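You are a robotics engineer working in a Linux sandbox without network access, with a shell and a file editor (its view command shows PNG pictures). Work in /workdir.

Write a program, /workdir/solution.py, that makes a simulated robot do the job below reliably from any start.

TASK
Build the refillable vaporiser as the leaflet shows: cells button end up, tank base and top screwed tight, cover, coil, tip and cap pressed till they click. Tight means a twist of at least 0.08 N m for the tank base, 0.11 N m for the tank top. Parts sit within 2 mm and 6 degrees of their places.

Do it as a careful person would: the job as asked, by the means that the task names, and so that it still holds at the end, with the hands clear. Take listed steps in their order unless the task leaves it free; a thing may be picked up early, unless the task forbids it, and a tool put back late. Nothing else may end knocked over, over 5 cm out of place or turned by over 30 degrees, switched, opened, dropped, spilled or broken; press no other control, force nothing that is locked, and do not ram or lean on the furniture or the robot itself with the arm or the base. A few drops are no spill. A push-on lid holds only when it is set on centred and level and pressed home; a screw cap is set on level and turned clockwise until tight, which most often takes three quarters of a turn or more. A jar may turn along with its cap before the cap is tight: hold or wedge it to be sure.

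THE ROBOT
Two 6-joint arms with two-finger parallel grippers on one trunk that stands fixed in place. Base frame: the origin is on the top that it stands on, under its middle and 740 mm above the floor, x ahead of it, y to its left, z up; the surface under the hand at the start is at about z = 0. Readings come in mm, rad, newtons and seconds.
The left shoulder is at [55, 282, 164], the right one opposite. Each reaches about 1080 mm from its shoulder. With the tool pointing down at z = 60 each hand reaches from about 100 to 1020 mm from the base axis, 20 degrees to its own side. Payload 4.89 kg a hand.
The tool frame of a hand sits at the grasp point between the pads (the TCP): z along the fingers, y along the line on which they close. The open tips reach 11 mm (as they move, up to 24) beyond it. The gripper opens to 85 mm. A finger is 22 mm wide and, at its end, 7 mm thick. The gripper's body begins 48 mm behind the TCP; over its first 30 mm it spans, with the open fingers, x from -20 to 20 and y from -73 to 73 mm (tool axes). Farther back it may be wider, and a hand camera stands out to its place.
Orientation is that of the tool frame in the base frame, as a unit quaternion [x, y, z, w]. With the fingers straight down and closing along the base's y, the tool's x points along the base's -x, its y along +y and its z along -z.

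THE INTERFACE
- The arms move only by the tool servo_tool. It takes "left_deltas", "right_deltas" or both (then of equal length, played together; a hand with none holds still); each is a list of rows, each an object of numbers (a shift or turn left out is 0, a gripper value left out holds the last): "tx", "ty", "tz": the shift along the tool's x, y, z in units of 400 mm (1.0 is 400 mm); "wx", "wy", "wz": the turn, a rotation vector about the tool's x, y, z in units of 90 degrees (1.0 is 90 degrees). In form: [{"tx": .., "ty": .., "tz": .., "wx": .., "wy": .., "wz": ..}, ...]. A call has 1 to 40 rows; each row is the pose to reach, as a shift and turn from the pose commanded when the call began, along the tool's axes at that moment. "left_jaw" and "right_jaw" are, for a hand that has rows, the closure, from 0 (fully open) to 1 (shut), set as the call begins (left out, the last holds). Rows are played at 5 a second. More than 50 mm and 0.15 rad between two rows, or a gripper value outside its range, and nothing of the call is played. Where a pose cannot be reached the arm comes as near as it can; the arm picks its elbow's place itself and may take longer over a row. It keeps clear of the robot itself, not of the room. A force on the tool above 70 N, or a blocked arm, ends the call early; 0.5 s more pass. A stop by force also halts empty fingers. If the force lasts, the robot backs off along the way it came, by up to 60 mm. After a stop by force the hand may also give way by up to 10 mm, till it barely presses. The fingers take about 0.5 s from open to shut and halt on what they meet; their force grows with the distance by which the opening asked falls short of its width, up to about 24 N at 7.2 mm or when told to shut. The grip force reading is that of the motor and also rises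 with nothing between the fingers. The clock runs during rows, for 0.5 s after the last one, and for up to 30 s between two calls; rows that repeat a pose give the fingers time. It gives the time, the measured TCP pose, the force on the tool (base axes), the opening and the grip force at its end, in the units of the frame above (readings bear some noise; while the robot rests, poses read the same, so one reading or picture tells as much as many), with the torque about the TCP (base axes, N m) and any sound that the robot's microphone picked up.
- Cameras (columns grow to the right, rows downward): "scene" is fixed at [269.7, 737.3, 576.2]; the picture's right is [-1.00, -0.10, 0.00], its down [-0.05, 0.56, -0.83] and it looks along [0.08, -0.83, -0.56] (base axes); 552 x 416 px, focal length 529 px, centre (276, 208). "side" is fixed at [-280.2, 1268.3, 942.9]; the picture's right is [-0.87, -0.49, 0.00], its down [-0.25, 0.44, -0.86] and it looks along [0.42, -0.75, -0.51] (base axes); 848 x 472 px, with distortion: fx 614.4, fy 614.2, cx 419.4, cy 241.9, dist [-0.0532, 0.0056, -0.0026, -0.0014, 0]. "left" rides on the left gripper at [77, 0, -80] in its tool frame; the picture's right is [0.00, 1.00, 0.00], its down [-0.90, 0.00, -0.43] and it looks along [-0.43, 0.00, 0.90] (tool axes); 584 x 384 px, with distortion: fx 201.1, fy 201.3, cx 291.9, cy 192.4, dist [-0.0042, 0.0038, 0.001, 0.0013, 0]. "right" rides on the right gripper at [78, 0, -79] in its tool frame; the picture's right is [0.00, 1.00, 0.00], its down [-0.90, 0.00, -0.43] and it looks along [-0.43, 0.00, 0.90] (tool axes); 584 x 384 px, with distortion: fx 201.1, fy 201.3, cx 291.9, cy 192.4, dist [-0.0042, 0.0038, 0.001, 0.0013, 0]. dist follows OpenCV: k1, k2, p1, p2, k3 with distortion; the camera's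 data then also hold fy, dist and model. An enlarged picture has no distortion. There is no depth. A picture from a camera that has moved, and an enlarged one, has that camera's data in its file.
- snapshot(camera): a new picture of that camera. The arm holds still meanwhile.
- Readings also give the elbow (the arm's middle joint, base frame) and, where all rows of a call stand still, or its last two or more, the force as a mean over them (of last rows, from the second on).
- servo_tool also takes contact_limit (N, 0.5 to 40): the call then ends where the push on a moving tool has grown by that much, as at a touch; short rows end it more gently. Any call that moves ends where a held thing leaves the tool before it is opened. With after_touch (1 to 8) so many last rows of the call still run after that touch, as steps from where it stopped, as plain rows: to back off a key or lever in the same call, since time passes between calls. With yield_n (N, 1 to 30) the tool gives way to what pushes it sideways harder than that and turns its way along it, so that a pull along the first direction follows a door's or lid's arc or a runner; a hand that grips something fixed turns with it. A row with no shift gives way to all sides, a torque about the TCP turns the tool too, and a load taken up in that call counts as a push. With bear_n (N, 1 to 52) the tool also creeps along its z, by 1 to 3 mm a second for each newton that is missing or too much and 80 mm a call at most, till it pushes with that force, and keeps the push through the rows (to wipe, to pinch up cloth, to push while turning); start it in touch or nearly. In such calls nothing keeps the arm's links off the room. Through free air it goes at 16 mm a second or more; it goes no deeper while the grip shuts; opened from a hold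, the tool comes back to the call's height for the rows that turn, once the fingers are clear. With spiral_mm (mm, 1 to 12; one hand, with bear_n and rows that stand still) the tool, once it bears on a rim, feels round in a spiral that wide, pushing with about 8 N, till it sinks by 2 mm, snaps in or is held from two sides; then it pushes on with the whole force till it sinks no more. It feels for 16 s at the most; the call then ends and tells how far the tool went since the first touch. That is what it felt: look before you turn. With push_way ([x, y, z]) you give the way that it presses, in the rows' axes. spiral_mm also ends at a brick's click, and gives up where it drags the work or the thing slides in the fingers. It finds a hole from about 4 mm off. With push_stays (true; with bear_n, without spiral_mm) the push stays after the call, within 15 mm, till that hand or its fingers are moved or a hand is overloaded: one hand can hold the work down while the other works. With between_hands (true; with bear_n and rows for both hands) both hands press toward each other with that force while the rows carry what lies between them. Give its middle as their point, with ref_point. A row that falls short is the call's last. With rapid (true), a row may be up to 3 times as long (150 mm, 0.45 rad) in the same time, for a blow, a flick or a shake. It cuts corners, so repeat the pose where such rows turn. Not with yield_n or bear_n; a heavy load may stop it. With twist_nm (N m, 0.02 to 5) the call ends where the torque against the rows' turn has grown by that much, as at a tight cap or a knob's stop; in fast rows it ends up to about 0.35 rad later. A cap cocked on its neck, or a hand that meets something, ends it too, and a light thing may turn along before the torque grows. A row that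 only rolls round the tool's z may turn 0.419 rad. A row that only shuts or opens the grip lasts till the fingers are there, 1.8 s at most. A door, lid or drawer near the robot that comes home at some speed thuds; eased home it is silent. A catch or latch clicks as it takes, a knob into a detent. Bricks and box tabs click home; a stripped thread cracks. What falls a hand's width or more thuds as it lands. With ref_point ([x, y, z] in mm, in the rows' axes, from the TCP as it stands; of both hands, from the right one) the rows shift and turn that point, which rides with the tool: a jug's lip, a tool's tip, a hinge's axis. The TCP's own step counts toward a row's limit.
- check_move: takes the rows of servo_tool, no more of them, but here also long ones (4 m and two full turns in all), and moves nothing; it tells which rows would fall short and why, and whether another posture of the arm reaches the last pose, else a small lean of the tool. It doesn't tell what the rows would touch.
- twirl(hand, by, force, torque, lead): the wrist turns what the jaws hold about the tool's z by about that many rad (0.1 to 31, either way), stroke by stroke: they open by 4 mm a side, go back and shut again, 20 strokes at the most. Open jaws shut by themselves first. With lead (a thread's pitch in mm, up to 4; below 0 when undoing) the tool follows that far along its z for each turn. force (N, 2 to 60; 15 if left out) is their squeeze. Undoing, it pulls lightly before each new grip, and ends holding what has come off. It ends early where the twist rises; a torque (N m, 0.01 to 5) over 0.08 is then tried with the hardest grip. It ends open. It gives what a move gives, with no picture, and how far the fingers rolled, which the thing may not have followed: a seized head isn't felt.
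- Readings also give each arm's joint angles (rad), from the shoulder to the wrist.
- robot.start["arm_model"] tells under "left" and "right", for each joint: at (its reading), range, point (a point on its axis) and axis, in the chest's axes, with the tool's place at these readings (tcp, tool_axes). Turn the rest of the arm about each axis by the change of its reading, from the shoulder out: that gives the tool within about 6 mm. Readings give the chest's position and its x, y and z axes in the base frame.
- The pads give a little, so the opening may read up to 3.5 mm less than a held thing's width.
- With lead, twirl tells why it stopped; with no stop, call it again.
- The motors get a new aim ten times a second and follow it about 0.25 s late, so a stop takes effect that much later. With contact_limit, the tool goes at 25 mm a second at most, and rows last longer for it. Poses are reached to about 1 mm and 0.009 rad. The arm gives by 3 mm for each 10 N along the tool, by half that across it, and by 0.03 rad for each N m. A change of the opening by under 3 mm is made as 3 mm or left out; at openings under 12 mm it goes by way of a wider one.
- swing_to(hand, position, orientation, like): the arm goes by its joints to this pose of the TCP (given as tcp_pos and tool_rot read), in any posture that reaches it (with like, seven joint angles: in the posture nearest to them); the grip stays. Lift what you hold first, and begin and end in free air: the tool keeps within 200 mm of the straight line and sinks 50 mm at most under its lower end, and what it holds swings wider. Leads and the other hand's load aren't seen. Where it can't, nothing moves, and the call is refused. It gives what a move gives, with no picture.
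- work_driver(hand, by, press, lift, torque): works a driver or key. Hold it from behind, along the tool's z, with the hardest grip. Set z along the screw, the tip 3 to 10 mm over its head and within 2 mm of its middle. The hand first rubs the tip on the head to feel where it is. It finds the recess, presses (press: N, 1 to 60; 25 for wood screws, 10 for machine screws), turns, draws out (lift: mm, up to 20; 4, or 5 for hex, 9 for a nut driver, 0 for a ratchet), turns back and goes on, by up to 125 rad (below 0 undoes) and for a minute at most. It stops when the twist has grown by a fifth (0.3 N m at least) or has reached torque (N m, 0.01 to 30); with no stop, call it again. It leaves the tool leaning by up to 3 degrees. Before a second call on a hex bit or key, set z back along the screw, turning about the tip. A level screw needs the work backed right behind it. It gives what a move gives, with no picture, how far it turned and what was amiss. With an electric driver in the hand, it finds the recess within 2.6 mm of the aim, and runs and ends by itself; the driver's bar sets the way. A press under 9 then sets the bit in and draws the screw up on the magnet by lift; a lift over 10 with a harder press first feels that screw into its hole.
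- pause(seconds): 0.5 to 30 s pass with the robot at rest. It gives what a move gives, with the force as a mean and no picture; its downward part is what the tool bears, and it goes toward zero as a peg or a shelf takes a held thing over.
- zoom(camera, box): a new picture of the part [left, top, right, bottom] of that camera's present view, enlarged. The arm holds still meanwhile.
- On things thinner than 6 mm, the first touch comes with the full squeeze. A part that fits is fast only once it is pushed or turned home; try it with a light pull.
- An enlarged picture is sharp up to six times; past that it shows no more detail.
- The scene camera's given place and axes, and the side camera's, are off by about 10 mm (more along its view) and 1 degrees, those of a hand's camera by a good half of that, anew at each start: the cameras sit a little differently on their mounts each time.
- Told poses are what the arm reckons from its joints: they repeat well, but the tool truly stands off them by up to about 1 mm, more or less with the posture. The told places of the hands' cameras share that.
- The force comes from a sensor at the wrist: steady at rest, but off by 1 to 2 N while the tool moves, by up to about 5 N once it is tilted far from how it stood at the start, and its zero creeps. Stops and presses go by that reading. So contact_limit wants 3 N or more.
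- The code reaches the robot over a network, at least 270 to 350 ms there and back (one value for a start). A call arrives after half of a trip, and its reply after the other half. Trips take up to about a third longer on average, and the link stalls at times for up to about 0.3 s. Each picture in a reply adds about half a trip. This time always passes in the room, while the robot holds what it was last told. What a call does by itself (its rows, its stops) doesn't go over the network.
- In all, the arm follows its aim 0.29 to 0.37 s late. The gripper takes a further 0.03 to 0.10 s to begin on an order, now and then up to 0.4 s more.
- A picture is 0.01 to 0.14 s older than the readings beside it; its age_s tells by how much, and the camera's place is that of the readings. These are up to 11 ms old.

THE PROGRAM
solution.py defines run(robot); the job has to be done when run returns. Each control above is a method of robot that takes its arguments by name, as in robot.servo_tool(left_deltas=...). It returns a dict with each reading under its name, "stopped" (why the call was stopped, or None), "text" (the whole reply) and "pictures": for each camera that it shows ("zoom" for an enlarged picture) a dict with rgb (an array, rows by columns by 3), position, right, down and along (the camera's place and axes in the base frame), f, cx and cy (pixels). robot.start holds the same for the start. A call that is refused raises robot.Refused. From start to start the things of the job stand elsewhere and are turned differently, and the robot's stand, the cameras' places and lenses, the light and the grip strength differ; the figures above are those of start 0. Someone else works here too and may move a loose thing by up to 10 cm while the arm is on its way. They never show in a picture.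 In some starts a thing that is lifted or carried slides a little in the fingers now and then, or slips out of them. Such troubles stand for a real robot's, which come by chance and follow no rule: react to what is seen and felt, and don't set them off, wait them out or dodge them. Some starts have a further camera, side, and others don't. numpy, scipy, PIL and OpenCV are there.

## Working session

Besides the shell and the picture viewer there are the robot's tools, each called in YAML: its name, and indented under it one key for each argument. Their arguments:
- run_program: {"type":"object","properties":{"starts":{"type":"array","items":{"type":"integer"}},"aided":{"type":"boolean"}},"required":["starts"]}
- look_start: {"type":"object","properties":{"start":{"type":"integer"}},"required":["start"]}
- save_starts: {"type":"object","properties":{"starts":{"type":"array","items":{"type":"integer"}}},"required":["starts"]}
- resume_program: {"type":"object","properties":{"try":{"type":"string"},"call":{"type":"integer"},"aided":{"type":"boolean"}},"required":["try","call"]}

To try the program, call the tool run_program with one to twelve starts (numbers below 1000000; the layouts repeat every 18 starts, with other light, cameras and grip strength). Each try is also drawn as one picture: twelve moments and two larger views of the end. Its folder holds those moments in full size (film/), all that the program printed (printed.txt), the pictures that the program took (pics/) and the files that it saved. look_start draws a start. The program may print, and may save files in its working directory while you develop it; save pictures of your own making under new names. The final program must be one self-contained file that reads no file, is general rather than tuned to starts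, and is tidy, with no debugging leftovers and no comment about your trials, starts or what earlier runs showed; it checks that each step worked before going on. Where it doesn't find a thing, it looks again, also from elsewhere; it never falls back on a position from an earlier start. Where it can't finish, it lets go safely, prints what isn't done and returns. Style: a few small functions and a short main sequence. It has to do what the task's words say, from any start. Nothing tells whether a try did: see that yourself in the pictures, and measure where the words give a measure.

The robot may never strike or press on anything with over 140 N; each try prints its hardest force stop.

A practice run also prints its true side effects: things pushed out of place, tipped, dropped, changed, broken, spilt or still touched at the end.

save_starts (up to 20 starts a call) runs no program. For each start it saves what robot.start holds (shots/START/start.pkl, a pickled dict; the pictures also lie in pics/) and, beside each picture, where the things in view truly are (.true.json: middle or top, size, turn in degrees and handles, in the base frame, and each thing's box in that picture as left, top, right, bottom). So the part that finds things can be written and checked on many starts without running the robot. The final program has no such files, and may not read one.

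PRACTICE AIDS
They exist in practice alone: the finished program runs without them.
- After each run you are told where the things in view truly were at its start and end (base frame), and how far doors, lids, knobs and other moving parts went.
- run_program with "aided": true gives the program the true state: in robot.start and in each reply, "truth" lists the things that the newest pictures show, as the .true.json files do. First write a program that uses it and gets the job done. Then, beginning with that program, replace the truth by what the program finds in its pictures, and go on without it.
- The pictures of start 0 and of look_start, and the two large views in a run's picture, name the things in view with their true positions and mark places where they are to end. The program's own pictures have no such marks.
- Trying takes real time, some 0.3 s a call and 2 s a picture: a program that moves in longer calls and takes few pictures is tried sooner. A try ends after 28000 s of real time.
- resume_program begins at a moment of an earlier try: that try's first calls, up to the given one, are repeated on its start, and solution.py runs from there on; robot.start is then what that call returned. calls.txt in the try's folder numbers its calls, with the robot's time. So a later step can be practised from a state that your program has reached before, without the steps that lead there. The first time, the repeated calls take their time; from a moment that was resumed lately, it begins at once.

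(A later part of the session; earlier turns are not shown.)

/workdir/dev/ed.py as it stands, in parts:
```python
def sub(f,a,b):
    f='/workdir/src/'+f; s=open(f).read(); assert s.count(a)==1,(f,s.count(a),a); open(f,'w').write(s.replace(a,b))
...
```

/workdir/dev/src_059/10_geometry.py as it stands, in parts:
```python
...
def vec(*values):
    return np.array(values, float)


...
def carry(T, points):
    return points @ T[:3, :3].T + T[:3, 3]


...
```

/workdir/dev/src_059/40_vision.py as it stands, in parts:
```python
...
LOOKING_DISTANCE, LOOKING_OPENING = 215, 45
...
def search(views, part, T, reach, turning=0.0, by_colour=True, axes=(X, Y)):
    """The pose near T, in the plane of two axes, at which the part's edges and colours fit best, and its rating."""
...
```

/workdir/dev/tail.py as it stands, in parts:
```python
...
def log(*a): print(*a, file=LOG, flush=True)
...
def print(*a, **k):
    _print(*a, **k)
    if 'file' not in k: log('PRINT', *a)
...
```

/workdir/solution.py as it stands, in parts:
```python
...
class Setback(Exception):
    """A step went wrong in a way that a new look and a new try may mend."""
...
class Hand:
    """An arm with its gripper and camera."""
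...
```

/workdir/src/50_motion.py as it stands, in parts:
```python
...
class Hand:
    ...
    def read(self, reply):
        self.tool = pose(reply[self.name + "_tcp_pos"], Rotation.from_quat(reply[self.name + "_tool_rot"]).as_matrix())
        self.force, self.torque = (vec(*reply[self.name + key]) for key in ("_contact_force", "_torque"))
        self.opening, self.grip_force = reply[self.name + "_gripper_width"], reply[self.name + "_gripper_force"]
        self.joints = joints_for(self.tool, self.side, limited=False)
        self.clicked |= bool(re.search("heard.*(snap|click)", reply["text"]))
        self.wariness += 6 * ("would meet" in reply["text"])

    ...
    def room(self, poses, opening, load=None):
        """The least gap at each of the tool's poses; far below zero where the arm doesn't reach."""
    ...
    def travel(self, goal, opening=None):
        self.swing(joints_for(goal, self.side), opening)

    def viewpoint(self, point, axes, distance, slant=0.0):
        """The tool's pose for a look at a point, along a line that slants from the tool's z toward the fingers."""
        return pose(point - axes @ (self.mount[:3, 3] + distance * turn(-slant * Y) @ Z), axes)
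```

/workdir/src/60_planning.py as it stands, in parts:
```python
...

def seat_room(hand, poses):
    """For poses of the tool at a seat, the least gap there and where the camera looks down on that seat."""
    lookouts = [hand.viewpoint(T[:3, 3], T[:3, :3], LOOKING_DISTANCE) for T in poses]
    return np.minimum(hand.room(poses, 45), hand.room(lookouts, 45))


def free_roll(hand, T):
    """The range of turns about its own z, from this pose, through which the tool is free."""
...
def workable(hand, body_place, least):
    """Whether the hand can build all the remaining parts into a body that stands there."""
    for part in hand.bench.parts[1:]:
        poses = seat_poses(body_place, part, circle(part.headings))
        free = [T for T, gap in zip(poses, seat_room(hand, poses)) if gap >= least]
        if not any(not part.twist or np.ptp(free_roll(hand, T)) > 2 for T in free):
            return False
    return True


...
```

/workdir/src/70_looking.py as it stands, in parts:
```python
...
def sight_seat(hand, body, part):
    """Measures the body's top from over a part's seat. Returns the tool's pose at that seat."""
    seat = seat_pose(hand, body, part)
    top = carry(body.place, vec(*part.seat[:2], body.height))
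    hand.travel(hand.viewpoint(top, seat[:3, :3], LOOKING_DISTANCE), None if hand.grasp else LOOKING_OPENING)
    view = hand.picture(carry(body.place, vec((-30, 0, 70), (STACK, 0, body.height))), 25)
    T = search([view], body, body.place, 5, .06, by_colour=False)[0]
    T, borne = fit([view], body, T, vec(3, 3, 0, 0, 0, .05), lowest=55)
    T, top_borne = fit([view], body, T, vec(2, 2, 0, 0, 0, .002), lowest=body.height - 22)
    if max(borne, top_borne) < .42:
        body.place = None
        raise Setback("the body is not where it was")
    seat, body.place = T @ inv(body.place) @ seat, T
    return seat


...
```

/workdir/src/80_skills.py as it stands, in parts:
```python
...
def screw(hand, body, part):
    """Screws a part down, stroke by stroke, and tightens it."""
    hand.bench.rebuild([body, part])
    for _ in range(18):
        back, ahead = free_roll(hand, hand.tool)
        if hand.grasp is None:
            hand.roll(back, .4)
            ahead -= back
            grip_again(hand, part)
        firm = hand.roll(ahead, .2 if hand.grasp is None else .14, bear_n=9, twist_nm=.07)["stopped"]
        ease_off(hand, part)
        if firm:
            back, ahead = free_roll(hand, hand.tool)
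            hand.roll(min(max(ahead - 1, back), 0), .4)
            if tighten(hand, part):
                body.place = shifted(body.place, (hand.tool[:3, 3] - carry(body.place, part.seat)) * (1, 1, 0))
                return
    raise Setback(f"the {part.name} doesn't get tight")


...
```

```bash
cd /workdir; cat > /tmp/e.py <<'E'
import sys; sys.path.insert(0,'dev')
from ed import sub
sub('60_planning.py','''def seat_room(hand, poses):
    """For poses of the tool at a seat, the least gap there and where the camera looks down on that seat."""
    lookouts = [hand.viewpoint(T[:3, 3], T[:3, :3], LOOKING_DISTANCE) for T in poses]
    return np.minimum(hand.room(poses, 45), hand.room(lookouts, 45))
''','''def overlooking(hand, seat):
    """From the tool's pose at a seat, the one in which the camera looks down on that seat."""
    return hand.viewpoint(seat[:3, 3] - 20 * Z, seat[:3, :3], LOOKING_DISTANCE)


def seat_room(hand, poses):
    """For poses of the tool at a seat, the least gap there and where it overlooks that seat."""
    return np.minimum(hand.room(poses, LOOKING_OPENING), hand.room([overlooking(hand, T) for T in poses], LOOKING_OPENING))
''')
sub('60_planning.py','np.ptp(free_roll(hand, T)) > 2 for','np.ptp(free_roll(hand, T)) > 1.3 + least / 8 for')
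sub('70_looking.py','''    top = carry(body.place, vec(*part.seat[:2], body.height))
    hand.travel(hand.viewpoint(top, seat[:3, :3], LOOKING_DISTANCE), None if hand.grasp else LOOKING_OPENING)
''','''    hand.travel(overlooking(hand, seat), None if hand.grasp else LOOKING_OPENING)
''')
sub('80_skills.py','for _ in range(18):','for _ in range(24):')
E
python3 /tmp/e.py; python3 /tmp/w.py;  bash dev/show.sh 059_start133 0 2000 | grep -E 'bear=9|drift' | cut -c1-150 | head -70
```

```text
0 [365. 112.] True 30 30 30 30(5.7) 30 30 30 30 30(5.7) 30 30
1 [408. 106.] True 30 30 30 30(5.7) 30 30 30 30 30(5.7) 30 30
2 [257. 113.] True 30 30 30 30(5.8) 30 30 30 30 30(5.8) 30 30
3 [365. -14.] True 30 30 30 30(5.7) 30 30 30 30 30(5.7) 30 30
4 [351.  20.] True 30 30 30 30(5.8) 30 30 30 30 30(5.8) 30 30
5 [163. 195.] True 30 7 19 30(2.2) 30 30 30 30 30(2.6) 30 30
6 [ 375. -109.] False -9 6 -3 30(4.8) 30 30 30 30 30(5.7) 30 30
7 [161.  23.] True 30 30 30 30(5.7) 30 30 30 30 30(5.7) 30 30
8 [186. 156.] True 30 30 30 30(5.8) 30 30 30 30 30(5.8) 30 30
9 [  24. -203.] True 11 25 22 13(5.7) 13 17 15 18 21(5.7) 23 24
10 [338. 321.] False 25 5 15 11(1.7) 11 22 15 24 30(2.0) 30 30
11 [183.  63.] True 30 30 30 30(5.8) 30 30 30 30 30(5.8) 30 30
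12 [277.  17.] True 30 30 30 30(5.8) 30 30 30 30 30(5.8) 30 30
13 [147. 161.] True 30 30 30 30(5.7) 30 30 30 30 30(5.7) 30 30
14 [ 149. -269.] False -25 -6 -15 30(4.8) 30 30 30 30 30(5.8) 30 30
15 [220. -21.] True 30 30 30 30(5.7) 30 30 30 30 30(5.7) 30 30
16 [268.  43.] False 3 4 5 30(5.8) 30 30 30 30 30(5.8) 30 30
17 [231. 104.] True 25 30 30 30(5.7) 30 30 30 30 30(5.7) 30 30
 #90 t181 l8 bear=9 p 135 9.7 95.2 F -0.8 2.5 8.7 w 0.0 38.8 
 #118 t231 l8 bear=9 p 155.9 19 95.1 F -0.6 1.9 8.8 w 0.0 38.8 
 #172 t334 l33 bear=9 twist=0.07 p 184.1 31.5 113.3 F -1.5 2.4 10.7 w 24.7 40.1 
 search drift tank base 0.50 off [-1.6 1.5 0. ] n 175
 search drift tank base 0.57 off [0. 0.4 0. ] n 175
 search drift tank base 0.29 off [ 6.7 -4.4 0. ] n 175
 fit k[46] drift tank base borne 0.72 moved [ 0.3 0.19 -1.23] 0.0deg -> [184.2 31.9 72.9] yaw 0.0 (vs truth@175 [ 0.2 -0.1 -0.9] tilt 0 yaw -43.0)
 fit k[47] drift tank base borne 0.76 moved [ 1.73 -1.16 2.55] 0.0deg -> [184.1 32. 72.6] yaw 0.0 (vs truth@175 [ 0.1 -0. -1.1] tilt 0 yaw -43.0)
 fit k[48] drift tank base borne 0.72 moved [ 0.27 -0.2 0.72] 0.0deg -> [184.2 31.9 72.8] yaw 0.0 (vs truth@175 [ 0.2 -0.1 -0.9] tilt 0 yaw -43.0)
 fit k[49] drift tank base borne 0.34 moved [-0.18 -0.02 -0.2 ] 0.0deg -> [190.4 27.2 73.9] yaw 0.0 (vs truth@175 [ 6.4 -4.8 0.1] tilt 0 yaw -43.0)
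 #179 t357 l31 bear=9 twist=0.07 p 183.7 31.7 112.3 F 1.4 3.3 10.5 w 24.7 39.6 
 search drift tank base 0.47 off [-1.5 1.7 0. ] n 182
 search drift tank base 0.55 off [-0.7 1. 0. ] n 182
 search drift tank base 0.55 off [ 0.7 -0.3 0. ] n 182
 fit k[50] drift tank base borne 0.73 moved [ 0.16 0.07 -0.69] 0.0deg -> [183.9 31.8 72. ] yaw 0.0 (vs truth@182 [-0.1 -0.2 -0.7] tilt 0 yaw -9.0)
 fit k[51] drift tank base borne 0.74 moved [ 1.39 -1.45 2.94] 0.0deg -> [183.6 32. 71.6] yaw 0.0 (vs truth@182 [-0.4 -0. -1.1] tilt 0 yaw -9.0)
 fit k[52] drift tank base borne 0.75 moved [ 0.75 -0.8 1.14] 0.0deg -> [183.8 31.9 71.8] yaw 0.0 (vs truth@182 [-0.2 -0.1 -0.9] tilt 0 yaw -9.0)
 fit k[53] drift tank base borne 0.72 moved [-0.52 0.34 -0.66] 0.0deg -> [183.9 31.8 72. ] yaw 0.0 (vs truth@182 [-0.1 -0.2 -0.7] tilt 0 yaw -9.0)
 #186 t376 l31 bear=9 twist=0.07 p 183.8 31.5 111 F 1.4 1.6 10.8 w 24.7 40.0 
 search drift tank base 0.47 off [-2. 1.5 0. ] n 189
 search drift tank base 0.54 off [-0.7 0.7 0. ] n 189
 search drift tank base 0.27 off [ 7.1 -3.9 0. ] n 189
 fit k[54] drift tank base borne 0.73 moved [ 0.21 -0.02 -0.39] 0.0deg -> [184. 31.5 71. ] yaw 0.0 (vs truth@189 [ 0. -0.5 -0.7] tilt 0 yaw 24.0)
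 fit k[55] drift tank base borne 0.75 moved [ 2. -1.32 3.32] 0.0deg -> [183.8 31.6 70.7] yaw 0.0 (vs truth@189 [-0.2 -0.4 -1. ] tilt 0 yaw 24.0)
 fit k[56] drift tank base borne 0.73 moved [ 0.83 -0.65 1.49] 0.0deg -> [183.9 31.5 70.9] yaw 0.0 (vs truth@189 [-0.1 -0.5 -0.9] tilt 0 yaw 24.0)
 fit k[57] drift tank base borne 0.31 moved [-0.21 0.11 -0.33] 0.0deg -> [190.7 27.7 71.1] yaw 0.0 (vs truth@189 [ 6.7 -4.3 -0.7] tilt 0 yaw 24.0)
 #193 t393 l31 bear=9 twist=0.07 p 183.7 31.6 110.8 F 0 -0.8 -0.5 Tz -0.05 w 24.7 39.7 stopped in row 16 the torque grew by the amount asked
 search drift tank base 0.50 off [ 0.8 -2.3 0. ] n 196
 search drift tank base 0.59 off [ 0.3 -1.2 0. ] n 196
 search drift tank base 0.59 off [-0.4 0.4 0. ] n 196
 fit k[58] drift tank base borne 0.76 moved [-0.31 -0.06 -0.47] 0.0deg -> [183.4 31.5 70.7] yaw 0.0 (vs truth@196 [-0.6 -0.5 -1. ] tilt 0 yaw -147.0)
 fit k[59] drift tank base borne 0.76 moved [-1. 2.12 3.33] 0.0deg -> [183.5 31.4 70.5] yaw 0.0 (vs truth@196 [-0.5 -0.6 -1.2] tilt 0 yaw -147.0)
 fit k[60] drift tank base borne 0.76 moved [-0.55 1.12 1.43] 0.0deg -> [183.4 31.5 70.6] yaw 0.0 (vs truth@196 [-0.6 -0.5 -1.1] tilt 0 yaw -147.0)
 fit k[61] drift tank base borne 0.76 moved [ 0.1 -0.47 -0.45] 0.0deg -> [183.4 31.6 70.7] yaw 0.0 (vs truth@196 [-0.6 -0.4 -1. ] tilt 0 yaw -147.0)
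 search drift tank base 0.51 off [ 0.3 -3. 0. ] n 208
 search drift tank base 0.59 off [ 0.3 -1.1 0. ] n 208
 search drift tank base 0.62 off [0. 0.3 0. ] n 208
 fit k[62] drift tank base borne 0.78 moved [ 0.06 0.08 -0.41] 0.0deg -> [184.3 31.4 70.6] yaw 0.0 (vs truth@208 [ 0.3 0.4 -1.2] tilt 0 yaw -165.0)
 fit k[63] drift tank base borne 0.77 moved [-0.19 2.81 3.28] 0.0deg -> [184.3 31.1 70.3] yaw 0.0 (vs truth@208 [ 0.3 0.1 -1.5] tilt 0 yaw -165.0)
 fit k[64] drift tank base borne 0.77 moved [-0.21 1.1 1.48] 0.0deg -> [184.3 31.3 70.5] yaw 0.0 (vs truth@208 [ 0.3 0.3 -1.3] tilt 0 yaw -165.0)
 fit k[65] drift tank base borne 0.78 moved [ 0.06 -0.26 -0.4 ] 0.0deg -> [184.3 31.4 70.6] yaw 0.0 (vs truth@208 [ 0.3 0.4 -1.1] tilt 0 yaw -165.0)
 #214 t426 l8 bear=9 p 183.8 31.9 126.4 F -0.9 1.4 8.5 w 0.0 39.0 
 #248 t492 l8 bear=9 p 184.5 30.8 116.8 F -1.5 1.2 7.9 w 26.5 0.9 
 #384 t755 l8 bear=9 p 185 30.3 147.4 F 0.3 -0.1 8 w 19.5 0.1 
 #409 t809 l32 bear=9 twist=0.07 p 186.2 29.9 151.2 F 3.3 1.4 6.7 w 29.9 39.4 
 search drift tank top 0.54 off [-2.3 2. 0. ] n 412
 search drift tank top 0.62 off [-0.7 1. 0. ] n 412
 search drift tank top 0.56 off [1. 0. 0.] n 412
 fit k[143] drift tank top borne 0.64 moved [-0.3 0.76 -1.57] 0.0deg -> [185.1 31.9 112.8] yaw 0.0 (vs truth@412 [ 0.1 -0.1 -1.2] tilt 0 yaw -33.0)
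 fit k[144] drift tank top borne 0.63 moved [ 1.64 -1. 1.98] 0.0deg -> [184.8 32.2 112.4] yaw 0.0 (vs truth@412 [-0.2 0.2 -1.6] tilt 0 yaw -33.0)
 fit k[145] drift tank top borne 0.60 moved [ 0.21 -0.16 0.2 ] 0.0deg -> [184.9 32.1 112.6] yaw 0.0 (vs truth@412 [-0.1 0.1 -1.4] tilt 0 yaw -33.0)
 fit k[146] drift tank top borne 0.66 moved [-1.06 0.62 -1.32] 0.0deg -> [185.3 31.8 113.1] yaw 0.0 (vs truth@412 [ 0.3 -0.2 -0.9] tilt 0 yaw -33.0)
 #416 t830 l31 bear=9 twist=0.07 p 185.8 31.3 149.8 F 2.6 0.9 9.7 w 29.9 48.4 
 search drift tank top 0.56 off [-2. 2.3 0. ] n 419
 search drift tank top 0.61 off [-0.4 1. 0. ] n 419
 search drift tank top 0.58 off [1. 0. 0.] n 419
 fit k[147] drift tank top borne 0.64 moved [-0.03 0.73 -1.25] 0.0deg -> [185.2 31.9 112. ] yaw 0.0 (vs truth@419 [ 0.2 -0.1 -2. ] tilt 0 yaw 7.0)
 fit k[148] drift tank top borne 0.61 moved [ 1.7 -1.37 2.39] 0.0deg -> [184.9 32.1 111.7] yaw 0.0 (vs truth@419 [-0.1 0.1 -2.3] tilt 0 yaw 7.0)
 fit k[149] drift tank top borne 0.60 moved [ 0.27 -0.24 0.6 ] 0.0deg -> [185.1 32. 111.9] yaw 0.0 (vs truth@419 [ 0.1 0. -2.1] tilt 0 yaw 7.0)
 fit k[150] drift tank top borne 0.67 moved [-0.69 0.52 -0.89] 0.0deg -> [185.5 31.7 112.4] yaw 0.0 (vs truth@419 [ 0.5 -0.3 -1.6] tilt 0 yaw 7.0)
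 #423 t850 l31 bear=9 twist=0.07 p 185.2 31.1 148.9 F 3.2 -0.1 7.2 w 29.6 39.5 
 search drift tank top 0.55 off [-1.7 2.1 0. ] n 426
 search drift tank top 0.59 off [-0.1 1.3 0. ] n 426
 search drift tank top 0.57 off [1.3 0.4 0. ] n 426
 fit k[151] drift tank top borne 0.59 moved [ 0.32 0.91 -1.24] 0.0deg -> [184.9 31.8 111.1] yaw 0.0 (vs truth@426 [-0.1 -0.2 -1.9] tilt 0 yaw 46.0)
 fit k[152] drift tank top borne 0.63 moved [ 1.73 -1.03 2.36] 0.0deg -> [184.6 32. 110.7] yaw 0.0 (vs truth@426 [-0.4 0. -2.3] tilt 0 yaw 46.0)
 fit k[153] drift tank top borne 0.59 moved [ 0.38 -0.36 0.67] 0.0deg -> [184.8 31.9 111. ] yaw 0.0 (vs truth@426 [-0.2 -0.1 -2. ] tilt 0 yaw 46.0)
 fit k[154] drift tank top borne 0.65 moved [-0.52 0.19 -0.69] 0.0deg -> [185.4 31.5 111.7] yaw 0.0 (vs truth@426 [ 0.4 -0.5 -1.3] tilt 0 yaw 46.0)
 #430 t870 l31 bear=9 twist=0.07 p 185 30.6 148.3 F 3.8 0.1 9.9 w 29.9 39.8 
 search drift tank top 0.53 off [-2.4 2. 0. ] n 433
```

```bash
cd /workdir; cat > /tmp/sl.py <<'E'
import glob,re
n=0
for d in sorted(glob.glob('/workdir/runs/0[345]*_start*')):
    try: L=open(d+'/log.txt').read().split('\n')
    except: continue
    if not any(l.startswith('END') for l in L): continue
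    if not any('FIND_PARTS' in l for l in L): continue
    n+=1; part='';carry=0; out=[]
    for i,l in enumerate(L):
        if l.startswith('INSPECT'): part=l[8:].split(' cpu')[0]
        if l.startswith('TAKE'): carry+=1
        if 'left the tool' in l and l.startswith('   #') and 'PRINT' in L[i+1]:
            m=re.search(r'l(\d+) .*?p (\S+) (\S+) (\S+)',l); r=re.search(r'row (\d+)',l)
            out.append(f"{part}@{r and r.group(1)}/{m.group(1)} z{float(m.group(4)):.0f}")
        elif 'PRINT' in l and ('slipped' in l or 'slid' in l or 'has moved' in l): out.append(l[19:].replace(' has ','-'))
    print(d.split('/')[-1],carry,'OK' if any('is built' in l for l in L) else 'FAIL','; '.join(out))
print(n)
E
python3 /tmp/sl.py | tail -75
```

```text
033_start8 28 FAIL air ring@3/20 z130; air ring@20/20 z141; seal ring-slipped out; seal ring-slipped out; seal ring-slipped out
037_start10 38 FAIL cover@5/30 z163
037_start13 15 FAIL seal ring@4/4 z42; seal ring-slipped out
037_start15 20 FAIL 
037_start17 22 FAIL cover-moved
038_start13 10 FAIL 
038_start3 13 FAIL second cell@6/9 z211; cover-moved; coil@4/4 z66; coil-slipped out
038_start6 5 FAIL 
038_start8 16 OK coil-moved
041_start39 15 OK 
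041_start42 15 OK tube-moved
041_start46 16 OK drip tip-moved
041_start48 21 OK tank base@7/12 z177; tank base@4/4 z68; tank base-slipped out; air ring@8/21 z187; tank top@7/16 z218; drip tip@29/29 z52
041_start49 17 OK 
041_start50 16 OK 
043_start38 12 FAIL 
043_start43 15 OK 
043_start45 17 OK 
043_start47 18 OK tank base@21/26 z144
043_start51 14 OK 
043_start52 9 FAIL 
043_start53 20 OK tube@4/4 z63; tube-slipped out
044_start56 14 OK 
044_start58 15 FAIL dust cap-moved
044_start59 14 OK 
044_start61 11 FAIL first cell@6/14 z218
044_start63 19 FAIL cover@10/20 z176; drip tip-slipped out; dust cap@11/12 z207
044_start66 18 OK tube-moved
044_start70 18 OK coil@26/26 z57
044_start71 19 OK tube@4/11 z186; tube-moved
048_start74 17 OK tank base-moved
048_start76 17 OK 
048_start78 22 OK tank base@7/19 z175; drip tip@26/28 z86
048_start79 20 OK first cell@4/4 z104; first cell-slipped out; first cell@7/14 z218; coil@37/37 z53; tube-moved
048_start81 18 OK cover-moved
048_start84 13 OK 
048_start86 18 OK tank top-moved
048_start88 23 OK coil-moved; dust cap-slipped out; dust cap-slipped out
051_start100 16 OK 
051_start101 18 OK drip tip-moved
051_start103 17 OK 
051_start105 16 OK seal ring-slid in the fingers
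051_start107 19 OK seal ring@5/13 z201; seal ring@6/17 z190; dust cap-slipped out
051_start90 10 FAIL 
051_start91 15 OK 
051_start93 15 OK 
058_start108 13 OK 
058_start110 16 OK cover-moved
058_start114 18 OK air ring@13/33 z458; drip tip@25/28 z96
058_start115 17 OK drip tip@3/17 z111
058_start117 18 OK 
058_start124 19 OK coil-moved
058_start95 17 OK tank top@4/4 z61; tank top-slipped out; drip tip@4/4 z53; drip tip-slipped out
058_start98 16 OK 
059_start112 17 OK 
059_start113 20 OK seal ring-slipped out; seal ring-slipped out
059_start116 18 OK cover@4/4 z52; cover-slipped out
059_start118 12 FAIL tank top@5/18 z196
059_start120 14 OK 
059_start122 12 FAIL air ring@5/21 z173
059_start128 14 OK tank top-moved
059_start133 16 OK 
62
```

```bash
cd /workdir; cat dev/tail_drop.py dev/build.sh
```

```text
_lay = lay; DROPPED = set()
def lay(hand, body, part, seat):
    if part.name not in DROPPED and part.name in ('seal ring', 'tube', 'tank top', 'drip tip', 'dust cap'):
        DROPPED.add(part.name)
        chance = np.random.default_rng(int(abs(hand.tool[0, 3]) * 1000))
        for _ in range(20):
            k = chance.uniform(.25, .7); T = hand.tool.copy(); T[:3, 3] = hand.tool[:3, 3] * (1 - k) + seat[:3, 3] * k
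            T[2, 3] = 0; T[2, 3] = max(95, body.height + 15) - part.outposts(T @ hand.grasp.hold)[:, 2].min()
            if distance_to([body], T[:3, 3]) > 45 and joints_for(T, 1) is not None:
                try: hand.travel(T); break
                except Setback: pass
        log('DROP', part.name, hand.tool[:3, 3])
        hand.line(shifted(hand.tool, unit((seat - hand.tool)[:3, 3] * (1, 1, 0)) * 25), 15, opening=hand.grasp.opening)
        raise Setback(f'TEST dropped the {part.name}')
    return _lay(hand, body, part, seat)
#!/bin/bash
# dev/build.sh [final]
cd /workdir
if [ "$1" = final ]; then cat src/*.py > solution.py; else
(cat src/*.py; echo; echo "DEV_WRAPPED = [n for n in 'find_parts tune_camera inspect sight_seat still_there seen_off drift sight_hold take put_down lay slip_in tamp screw tighten fasten recover make_room'.split() if n in globals()]"; cat dev/tail.py) > solution.py; fi
python -c "import ast;ast.parse(open('solution.py').read())" && wc -l solution.py
```

```bash
cd /workdir; cat > dev/tail_drop2.py <<'E'

MOST_STEPS = 16
_servo = Hand.servo; DROPS = []
def servo(hand, poses, opening=None, **options):
    if 'chance' not in STATE: STATE['chance'] = np.random.default_rng(int(np.sum(hand.robot.start['pictures']['left']['rgb'], dtype=np.int64)))
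    g = hand.grasp
    if g is not None and g.part.name != 'body' and not options and len(poses) > 7 and STATE['in'] and STATE['in'][-1] in ('lay', 'put_down') \
            and norm((poses[-1] - hand.tool)[:2, 3]) > 60 and len(DROPS) < 6 and DROPS.count(g.part.name) < 1 and STATE['chance'].uniform() < .33:
        DROPS.append(g.part.name)
        k = int(STATE['chance'].integers(4, min(len(poses) - 2, 12)))
        _servo(hand, poses[:k - 2])
        _servo(hand, poses[k - 2:k + 1], g.opening)
        log('PRINT DROP', g.part.name, hand.tool[:3, 3])
        raise Setback(f'TEST dropped the {g.part.name}')
    return _servo(hand, poses, opening, **options)
Hand.servo = servo
E
dev/build.sh; cat dev/tail_drop2.py >> solution.py; python3 -c "import ast;ast.parse(open('solution.py').read())"
```

```text
1858 solution.py
```

run_program:
  starts: [126,127,129,130,131,134,137,139]
  aided: true

```text
start 126: the program ran to its end; ended at 2044 s after 968 calls; force stops 0; side effects: none; picture: runs/060_start126/film.png
truly, at the start (base frame, mm): vaporiser body middle [365.0, 113.0, 38.0], turned 58.0 degrees; battery cell middle [327.0, 284.0, 33.0], turned 132.0 degrees; battery cell middle [287.0, 39.0, 33.0], turned -77.0 degrees; air ring middle [334.0, -79.0, 17.0], turned -89.0 degrees; seal ring middle [334.0, -131.0, 16.0], turned -90.0 degrees; tank tube middle [252.0, 110.0, 13.0], turned 132.0 degrees; cell cover middle [447.0, 291.0, 8.0], turned -8.0 degrees; tank base middle [245.0, -107.0, 15.0], turned 160.0 degrees; heating coil middle [405.0, 29.0, 6.0], turned -63.0 degrees; tank top middle [467.0, -205.0, 12.0], turned 139.0 degrees; drip tip middle [105.0, -83.0, 8.0], turned 130.0 degrees; dust cap middle [233.0, -22.0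, 7.0], turned 60.0 degrees; dosing plunger middle [384.0, 406.0, 63.0], turned -90.0 degrees; dosing plunger middle [384.0, 450.0, 63.0], turned -90.0 degrees; leaflet middle [618.0, 68.0, 133.0], turned -94.0 degrees; dosing plunger middle [384.0, 494.0, 63.0], turned -90.0 degrees
truly, at the end (base frame, mm): vaporiser body middle [358.0, 116.0, 38.0], turned 70.0 degrees; battery cell middle [348.0, 90.0, 39.0], turned 126.0 degrees; battery cell middle [356.0, 112.0, 39.0], turned -29.0 degrees; air ring middle [367.0, 140.0, 89.0], turned -136.0 degrees; seal ring middle [367.0, 140.0, 95.0], turned -97.0 degrees; tank tube middle [367.0, 140.0, 110.0], turned 112.0 degrees; cell cover middle [353.0, 101.0, 68.0], turned 69.0 degrees; tank base middle [367.0, 140.0, 87.0], turned -127.0 degrees; heating coil middle [367.0, 140.0, 106.0], turned 134.0 degrees; tank top middle [367.0, 140.0, 123.0], turned -96.0 degrees; drip tip middle [367.0, 140.0, 140.0], turned 24.0 degrees; dust cap middle [367.0, 140.0, 147.0], turned 93.0 degrees; leaflet middle [618.0, 68.0, 133.0], turned -94.0 degrees; dosing plunger middle [384.0, 406.0, 63.0], turned -90.0 degrees; dosing plunger middle [384.0, 450.0, 63.0], turned -90.0 degrees; thumb nut middle [294.0, 415.0, 9.0], turned -90.0 degrees
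Setback: TEST dropped the tank base
Setback: the left arm fell short: stopped in row 13 (left hand): the held thing left the tool; the commanded pose is now the measured one
Setback: the air ring is not home
Setback: the body is not where it was
Setback: the air ring is not on its seat
Setback: TEST dropped the air ring
Setback: TEST dropped the coil
Setback: TEST dropped the tank top
The vaporiser is built.

start 127: the program ran to its end; ended at 2548 s after 1243 calls; force stops 0; side effects: none; picture: runs/060_start127/film.png
truly, at the start (base frame, mm): vaporiser body middle [407.0, 107.0, 38.0], turned 155.0 degrees; battery cell middle [425.0, 213.0, 33.0], turned -91.0 degrees; battery cell middle [329.0, 11.0, 33.0], turned 93.0 degrees; air ring middle [334.0, -79.0, 17.0], turned -90.0 degrees; seal ring middle [334.0, -131.0, 16.0], turned -90.0 degrees; tank tube middle [470.0, -156.0, 13.0], turned 4.0 degrees; cell cover middle [214.0, 199.0, 8.0], turned -77.0 degrees; tank base middle [376.0, -287.0, 15.0], turned -95.0 degrees; heating coil middle [290.0, 100.0, 6.0], turned 17.0 degrees; tank top middle [429.0, 10.0, 12.0], turned -152.0 degrees; drip tip middle [234.0, 15.0, 8.0], turned -9.0 degrees; dust cap middle [269.0, -71.0, 7.0], turned -162.0 degrees; leaflet middle [594.0, 117.0, 133.0], turned -86.0 degrees; dosing plunger middle [384.0, 406.0, 63.0], turned -90.0 degrees; dosing plunger middle [384.0, 450.0, 63.0], turned -90.0 degrees; dosing plunger middle [384.0, 494.0, 63.0], turned -90.0 degrees
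truly, at the end (base frame, mm): vaporiser body middle [409.0, 108.0, 38.0], turned 155.0 degrees; battery cell middle [435.0, 96.0, 39.0], turned -124.0 degrees; battery cell middle [413.0, 106.0, 39.0], turned 162.0 degrees; air ring middle [387.0, 119.0, 89.0], turned -96.0 degrees; seal ring middle [386.0, 119.0, 95.0], turned -73.0 degrees; tank tube middle [386.0, 119.0, 110.0], turned -5.0 degrees; cell cover middle [424.0, 101.0, 68.0], turned -25.0 degrees; tank base middle [386.0, 119.0, 87.0], turned -101.0 degrees; heating coil middle [386.0, 119.0, 106.0], turned -39.0 degrees; tank top middle [386.0, 119.0, 123.0], turned -144.0 degrees; drip tip middle [386.0, 119.0, 140.0], turned -135.0 degrees; dust cap middle [425.0, 113.0, 83.0], turned 12.0 degrees; leaflet middle [594.0, 117.0, 133.0], turned -86.0 degrees; dosing plunger middle [384.0, 406.0, 63.0], turned -90.0 degrees; dosing plunger middle [384.0, 450.0, 63.0], turned -90.0 degrees; thumb nut middle [294.0, 415.0, 9.0], turned -90.0 degrees
Setback: the first cell has slipped out
Setback: TEST dropped the second cell
Setback: TEST dropped the tank base
Setback: TEST dropped the air ring
Setback: the air ring is not on its seat
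Setback: TEST dropped the coil
Setback: the drip tip has moved
Setback: the left arm fell short: stopped in row 5 (left hand): the held thing left the tool; the commanded pose is now the measured one
Setback: TEST dropped the dust cap
Setback: the dust cap is not home
Setback: the dust cap is not home
Setback: the dust cap is not home
Setback: the dust cap is not home
Not done: dust cap

start 129: the program ran to its end; ended at 881 s after 421 calls; force stops 0; side effects: none; picture: runs/060_start129/film.png
truly, at the start (base frame, mm): vaporiser body middle [365.0, -15.0, 38.0], turned -148.0 degrees; battery cell middle [468.0, 135.0, 33.0], turned 92.0 degrees; battery cell middle [371.0, -109.0, 33.0], turned 137.0 degrees; air ring middle [334.0, -179.0, 17.0], turned -90.0 degrees; seal ring middle [334.0, -231.0, 16.0], turned -90.0 degrees; tank tube middle [323.0, -371.0, 13.0], turned -66.0 degrees; cell cover middle [289.0, 217.0, 8.0], turned -134.0 degrees; tank base middle [304.0, 138.0, 15.0], turned -164.0 degrees; heating coil middle [166.0, -203.0, 6.0], turned 15.0 degrees; tank top middle [479.0, 81.0, 12.0], turned 163.0 degrees; drip tip middle [234.0, -217.0, 8.0], turned 50.0 degrees; dust cap middle [285.0, -34.0, 7.0], turned 38.0 degrees; leaflet middle [618.0, 29.0, 133.0], turned -92.0 degrees; dosing plunger middle [384.0, 306.0, 63.0], turned -90.0 degrees; dosing plunger middle [384.0, 350.0, 63.0], turned -90.0 degrees; dosing plunger middle [384.0, 394.0, 63.0], turned -90.0 degrees
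truly, at the end (base frame, mm): vaporiser body middle [366.0, -15.0, 38.0], turned -149.0 degrees; battery cell middle [390.0, -1.0, 39.0], turned 81.0 degrees; battery cell middle [370.0, -13.0, 39.0], turned 121.0 degrees; air ring middle [334.0, -179.0, 17.0], turned -90.0 degrees; seal ring middle [334.0, -231.0, 16.0], turned -90.0 degrees; tank tube middle [323.0, -371.0, 13.0], turned -66.0 degrees; cell cover middle [380.0, -7.0, 68.0], turned 32.0 degrees; tank base middle [343.0, 10.0, 14.0], turned -149.0 degrees; heating coil middle [166.0, -203.0, 6.0], turned 15.0 degrees; tank top middle [479.0, 81.0, 12.0], turned 163.0 degrees; drip tip middle [234.0, -217.0, 8.0], turned 50.0 degrees; dust cap middle [285.0, -34.0, 7.0], turned 38.0 degrees; leaflet middle [618.0, 29.0, 133.0], turned -92.0 degrees; dosing plunger middle [384.0, 306.0, 63.0], turned -90.0 degrees; thumb nut middle [294.0, 315.0, 9.0], turned -90.0 degrees; dosing plunger middle [384.0, 350.0, 63.0], turned -90.0 degrees
Setback: the first cell has slipped out
Setback: TEST dropped the tank base
Setback: the tank base is not on its seat
Setback: the tank base is not where it was seen
Setback: the tank base is not on its seat
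Setback: there is no way to take the tank base
Setback: the tank base is not on its seat
Setback: there is no way to take the tank base
Not done: tank base, air ring, coil, seal ring, tube, tank top, drip tip, dust cap

start 130: the program ran to its end; ended at 796 s after 395 calls; force stops 0; side effects: none; picture: runs/060_start130/film.png
truly, at the start (base frame, mm): vaporiser body middle [351.0, 21.0, 38.0], turned 108.0 degrees; battery cell middle [252.0, 212.0, 33.0], turned 112.0 degrees; battery cell middle [278.0, 0.0, 33.0], turned -154.0 degrees; air ring middle [284.0, -129.0, 17.0], turned -90.0 degrees; seal ring middle [284.0, -181.0, 16.0], turned -90.0 degrees; tank tube middle [172.0, 215.0, 13.0], turned -78.0 degrees; cell cover middle [157.0, -4.0, 8.0], turned -89.0 degrees; tank base middle [183.0, -168.0, 15.0], turned 97.0 degrees; heating coil middle [315.0, -258.0, 6.0], turned 74.0 degrees; tank top middle [224.0, -110.0, 12.0], turned -159.0 degrees; drip tip middle [232.0, -275.0, 8.0], turned -100.0 degrees; dust cap middle [310.0, -72.0, 7.0], turned -146.0 degrees; leaflet middle [549.0, 43.0, 133.0], turned -89.0 degrees; dosing plunger middle [334.0, 356.0, 63.0], turned -90.0 degrees; dosing plunger middle [334.0, 400.0, 63.0], turned -90.0 degrees; dosing plunger middle [334.0, 444.0, 63.0], turned -90.0 degrees
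truly, at the end (base frame, mm): vaporiser body middle [351.0, 20.0, 38.0], turned 107.0 degrees; battery cell middle [359.0, -7.0, 39.0], turned 114.0 degrees; battery cell middle [352.0, 16.0, 39.0], turned -122.0 degrees; air ring middle [284.0, -129.0, 17.0], turned -90.0 degrees; seal ring middle [284.0, -181.0, 16.0], turned -90.0 degrees; tank tube middle [172.0, 215.0, 13.0], turned -78.0 degrees; cell cover middle [200.0, 0.0, 25.0], turned 68.0 degrees; tank base middle [183.0, -168.0, 15.0], turned 97.0 degrees; heating coil middle [315.0, -258.0, 6.0], turned 74.0 degrees; tank top middle [224.0, -110.0, 12.0], turned -159.0 degrees; drip tip middle [232.0, -275.0, 8.0], turned -100.0 degrees; dust cap middle [310.0, -72.0, 7.0], turned -146.0 degrees; leaflet middle [549.0, 43.0, 133.0], turned -89.0 degrees
Setback: TEST dropped the cover
Setback: the cover is not on its seat
Setback: the cover is not where it was seen
Setback: the cover is not on its seat
Setback: the cover is not where it was seen
Setback: the cover is not on its seat
Setback: the cover is not where it was seen
Not done: cover, tank base, air ring, coil, seal ring, tube, tank top, drip tip, dust cap

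start 131: the program ran to its end; ended at 897 s after 430 calls; force stops 0; side effects: none; picture: runs/060_start131/film.png
truly, at the start (base frame, mm): vaporiser body middle [162.0, 196.0, 38.0], turned 148.0 degrees; battery cell middle [353.0, 190.0, 33.0], turned -129.0 degrees; battery cell middle [180.0, 22.0, 33.0], turned -130.0 degrees; air ring middle [234.0, -179.0, 17.0], turned -90.0 degrees; seal ring middle [234.0, -231.0, 16.0], turned -90.0 degrees; tank tube middle [256.0, -43.0, 13.0], turned 100.0 degrees; cell cover middle [320.0, -1.0, 8.0], turned -95.0 degrees; tank base middle [260.0, -310.0, 15.0], turned 129.0 degrees; heating coil middle [140.0, -28.0, 6.0], turned 118.0 degrees; tank top middle [74.0, -55.0, 12.0], turned -170.0 degrees; drip tip middle [310.0, -88.0, 8.0], turned -151.0 degrees; dust cap middle [134.0, -241.0, 7.0], turned -64.0 degrees; leaflet middle [530.0, -51.0, 133.0], turned -89.0 degrees; dosing plunger middle [284.0, 306.0, 63.0], turned -90.0 degrees; dosing plunger middle [284.0, 350.0, 63.0], turned -90.0 degrees; dosing plunger middle [284.0, 394.0, 63.0], turned -90.0 degrees
truly, at the end (base frame, mm): vaporiser body middle [162.0, 196.0, 38.0], turned 149.0 degrees; battery cell middle [166.0, 194.0, 39.0], turned -161.0 degrees; battery cell middle [186.0, 181.0, 39.0], turned -87.0 degrees; air ring middle [232.0, -172.0, 15.0], turned -98.0 degrees; seal ring middle [234.0, -231.0, 16.0], turned -90.0 degrees; tank tube middle [255.0, -42.0, 13.0], turned 100.0 degrees; cell cover middle [176.0, 187.0, 68.0], turned -32.0 degrees; tank base middle [286.0, -81.0, 14.0], turned 138.0 degrees; heating coil middle [140.0, -28.0, 6.0], turned 118.0 degrees; tank top middle [74.0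, -55.0, 12.0], turned -170.0 degrees; drip tip middle [313.0, -92.0, 7.0], turned -63.0 degrees; dust cap middle [134.0, -241.0, 7.0], turned -64.0 degrees; leaflet middle [530.0, -51.0, 133.0], turned -89.0 degrees; dosing plunger middle [284.0, 306.0, 63.0], turned -90.0 degrees; thumb nut middle [194.0, 315.0, 9.0], turned -90.0 degrees; dosing plunger middle [284.0, 350.0, 63.0], turned -90.0 degrees
Setback: TEST dropped the tank base
Setback: the fingers met something on their way to the tank base
Setback: the fingers met something on their way to the tank base
Setback: the fingers met something on their way to the tank base
Setback: the fingers met something on their way to the tank base
Setback: the fingers met something on their way to the tank base
Not done: tank base, air ring, coil, seal ring, tube, tank top, drip tip, dust cap

start 134: the program ran to its end; ended at 1529 s after 748 calls; force stops 0; side effects: none; picture: runs/060_start134/film.png
truly, at the start (base frame, mm): vaporiser body middle [186.0, 156.0, 38.0], turned 126.0 degrees; battery cell middle [338.0, 213.0, 33.0], turned -79.0 degrees; battery cell middle [98.0, 59.0, 33.0], turned 161.0 degrees; air ring middle [234.0, -79.0, 17.0], turned -90.0 degrees; seal ring middle [234.0, -131.0, 16.0], turned -90.0 degrees; tank tube middle [247.0, 336.0, 13.0], turned 142.0 degrees; cell cover middle [189.0, 36.0, 8.0], turned -138.0 degrees; tank base middle [148.0, -43.0, 15.0], turned -57.0 degrees; heating coil middle [48.0, 114.0, 6.0], turned -63.0 degrees; tank top middle [126.0, -107.0, 12.0], turned 49.0 degrees; drip tip middle [198.0, -214.0, 8.0], turned -9.0 degrees; dust cap middle [424.0, -186.0, 7.0], turned 96.0 degrees; leaflet middle [503.0, 85.0,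 133.0], turned -94.0 degrees; dosing plunger middle [284.0, 406.0, 63.0], turned -90.0 degrees; dosing plunger middle [284.0, 450.0, 63.0], turned -90.0 degrees; dosing plunger middle [284.0, 494.0, 63.0], turned -90.0 degrees
truly, at the end (base frame, mm): vaporiser body middle [187.0, 155.0, 38.0], turned 125.0 degrees; battery cell middle [189.0, 151.0, 39.0], turned -59.0 degrees; battery cell middle [203.0, 132.0, 39.0], turned -150.0 degrees; air ring middle [172.0, 176.0, 89.0], turned -55.0 degrees; seal ring middle [172.0, 176.0, 95.0], turned -38.0 degrees; tank tube middle [172.0, 176.0, 110.0], turned 129.0 degrees; cell cover middle [196.0, 142.0, 68.0], turned -55.0 degrees; tank base middle [172.0, 176.0, 87.0], turned -38.0 degrees; heating coil middle [172.0, 176.0, 106.0], turned 111.0 degrees; tank top middle [172.0, 176.0, 123.0], turned 90.0 degrees; drip tip middle [172.0, 176.0, 140.0], turned 65.0 degrees; dust cap middle [172.0, 176.0, 147.0], turned -78.0 degrees; dosing plunger middle [284.0, 406.0, 63.0], turned -90.0 degrees; thumb nut middle [194.0, 415.0, 9.0], turned -90.0 degrees; dosing plunger middle [284.0, 450.0, 63.0], turned -90.0 degrees; leaflet middle [503.0, 85.0, 133.0], turned -94.0 degrees
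Setback: TEST dropped the coil
Setback: TEST dropped the tube
Setback: TEST dropped the drip tip
The vaporiser is built.

start 137: the program ran to its end; ended at 1260 s after 613 calls; force stops 0; side effects: none; picture: runs/060_start137/film.png
truly, at the start (base frame, mm): vaporiser body middle [183.0, 63.0, 38.0], turned -155.0 degrees; battery cell middle [475.0, 158.0, 33.0], turned -156.0 degrees; battery cell middle [459.0, 108.0, 33.0], turned -117.0 degrees; air ring middle [334.0, -179.0, 17.0], turned -90.0 degrees; seal ring middle [334.0, -231.0, 16.0], turned -90.0 degrees; tank tube middle [445.0, -7.0, 13.0], turned 102.0 degrees; cell cover middle [190.0, -90.0, 8.0], turned -138.0 degrees; tank base middle [402.0, -94.0, 15.0], turned 103.0 degrees; heating coil middle [447.0, -71.0, 6.0], turned -135.0 degrees; tank top middle [259.0, -333.0, 12.0], turned -19.0 degrees; drip tip middle [486.0, -146.0, 8.0], turned -17.0 degrees; dust cap middle [277.0, -215.0, 7.0], turned 57.0 degrees; leaflet middle [617.0, 16.0, 133.0], turned -90.0 degrees; dosing plunger middle [384.0, 306.0, 63.0], turned -90.0 degrees; dosing plunger middle [384.0, 350.0, 63.0], turned -90.0 degrees
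truly, at the end (base frame, mm): vaporiser body middle [185.0, 59.0, 38.0], turned -161.0 degrees; battery cell middle [189.0, 60.0, 39.0], turned 177.0 degrees; battery cell middle [211.0, 68.0, 39.0], turned -159.0 degrees; air ring middle [73.0, -123.0, 15.0], turned -21.0 degrees; seal ring middle [334.0, -231.0, 16.0], turned -90.0 degrees; tank tube middle [445.0, -7.0, 13.0], turned 102.0 degrees; cell cover middle [201.0, 64.0, 68.0], turned -161.0 degrees; tank base middle [161.0, 51.0, 87.0], turned 78.0 degrees; heating coil middle [447.0, -71.0, 6.0], turned -135.0 degrees; tank top middle [259.0, -333.0, 12.0], turned -19.0 degrees; drip tip middle [486.0, -146.0, 8.0], turned -17.0 degrees; dust cap middle [277.0, -215.0, 7.0], turned 57.0 degrees; dosing plunger middle [384.0, 306.0, 63.0], turned -90.0 degrees; thumb nut middle [294.0, 315.0, 9.0], turned -90.0 degrees; dosing plunger middle [384.0, 350.0, 63.0], turned -90.0 degrees; thumb nut middle [294.0, 385.0, 9.0], turned -90.0 degrees
Setback: the cover is not where it was seen
Setback: TEST dropped the tank base
Setback: TEST dropped the air ring
Setback: the air ring is not where it was seen
Setback: the air ring is not where it was seen
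Setback: the air ring is not where it was seen
Setback: the air ring is not where it was seen
Not done: air ring, coil, seal ring, tube, tank top, drip tip, dust cap

start 139: the program ran to its end; ended at 1576 s after 785 calls; force stops 0; side effects: none; picture: runs/060_start139/film.png
truly, at the start (base frame, mm): vaporiser body middle [146.0, 162.0, 38.0], turned -122.0 degrees; battery cell middle [324.0, 183.0, 33.0], turned -22.0 degrees; battery cell middle [230.0, 37.0, 33.0], turned 166.0 degrees; air ring middle [234.0, -129.0, 17.0], turned -90.0 degrees; seal ring middle [234.0, -181.0, 16.0], turned -90.0 degrees; tank tube middle [67.0, -92.0, 13.0], turned -34.0 degrees; cell cover middle [341.0, 278.0, 8.0], turned -141.0 degrees; tank base middle [144.0, -321.0, 15.0], turned -63.0 degrees; heating coil middle [206.0, -48.0, 6.0], turned -129.0 degrees; tank top middle [284.0, -45.0, 12.0], turned -86.0 degrees; drip tip middle [173.0, 44.0, 8.0], turned 41.0 degrees; dust cap middle [131.0, 57.0, 7.0], turned -89.0 degrees; leaflet middle [505.0, 41.0, 133.0], turned -90.0 degrees; leaflet middle [508.0, 615.0, 133.0], turned -90.0 degrees; dosing plunger middle [284.0, 444.0, 63.0], turned -90.0 degrees; dosing plunger middle [284.0, 400.0, 63.0], turned -90.0 degrees
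truly, at the end (base frame, mm): vaporiser body middle [153.0, 155.0, 38.0], turned -137.0 degrees; battery cell middle [156.0, 158.0, 39.0], turned 15.0 degrees; battery cell middle [173.0, 174.0, 39.0], turned 164.0 degrees; air ring middle [135.0, 137.0, 89.0], turned -168.0 degrees; seal ring middle [135.0, 137.0, 95.0], turned -135.0 degrees; tank tube middle [135.0, 137.0, 110.0], turned 92.0 degrees; cell cover middle [165.0, 166.0, 68.0], turned -137.0 degrees; tank base middle [135.0, 137.0, 87.0], turned 15.0 degrees; heating coil middle [135.0, 137.0, 106.0], turned -52.0 degrees; tank top middle [135.0, 137.0, 123.0], turned -31.0 degrees; drip tip middle [135.0, 137.0, 140.0], turned -118.0 degrees; dust cap middle [135.0, 137.0, 147.0], turned -92.0 degrees; dosing plunger middle [284.0, 356.0, 63.0], turned -90.0 degrees; dosing plunger middle [284.0, 400.0, 63.0], turned -90.0 degrees; dosing plunger middle [284.0, 444.0, 63.0], turned -90.0 degrees; leaflet middle [505.0, 41.0, 133.0], turned -90.0 degrees
Setback: TEST dropped the second cell
Setback: TEST dropped the tank base
Setback: TEST dropped the coil
Setback: the coil is not on its seat
The vaporiser is built.
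```

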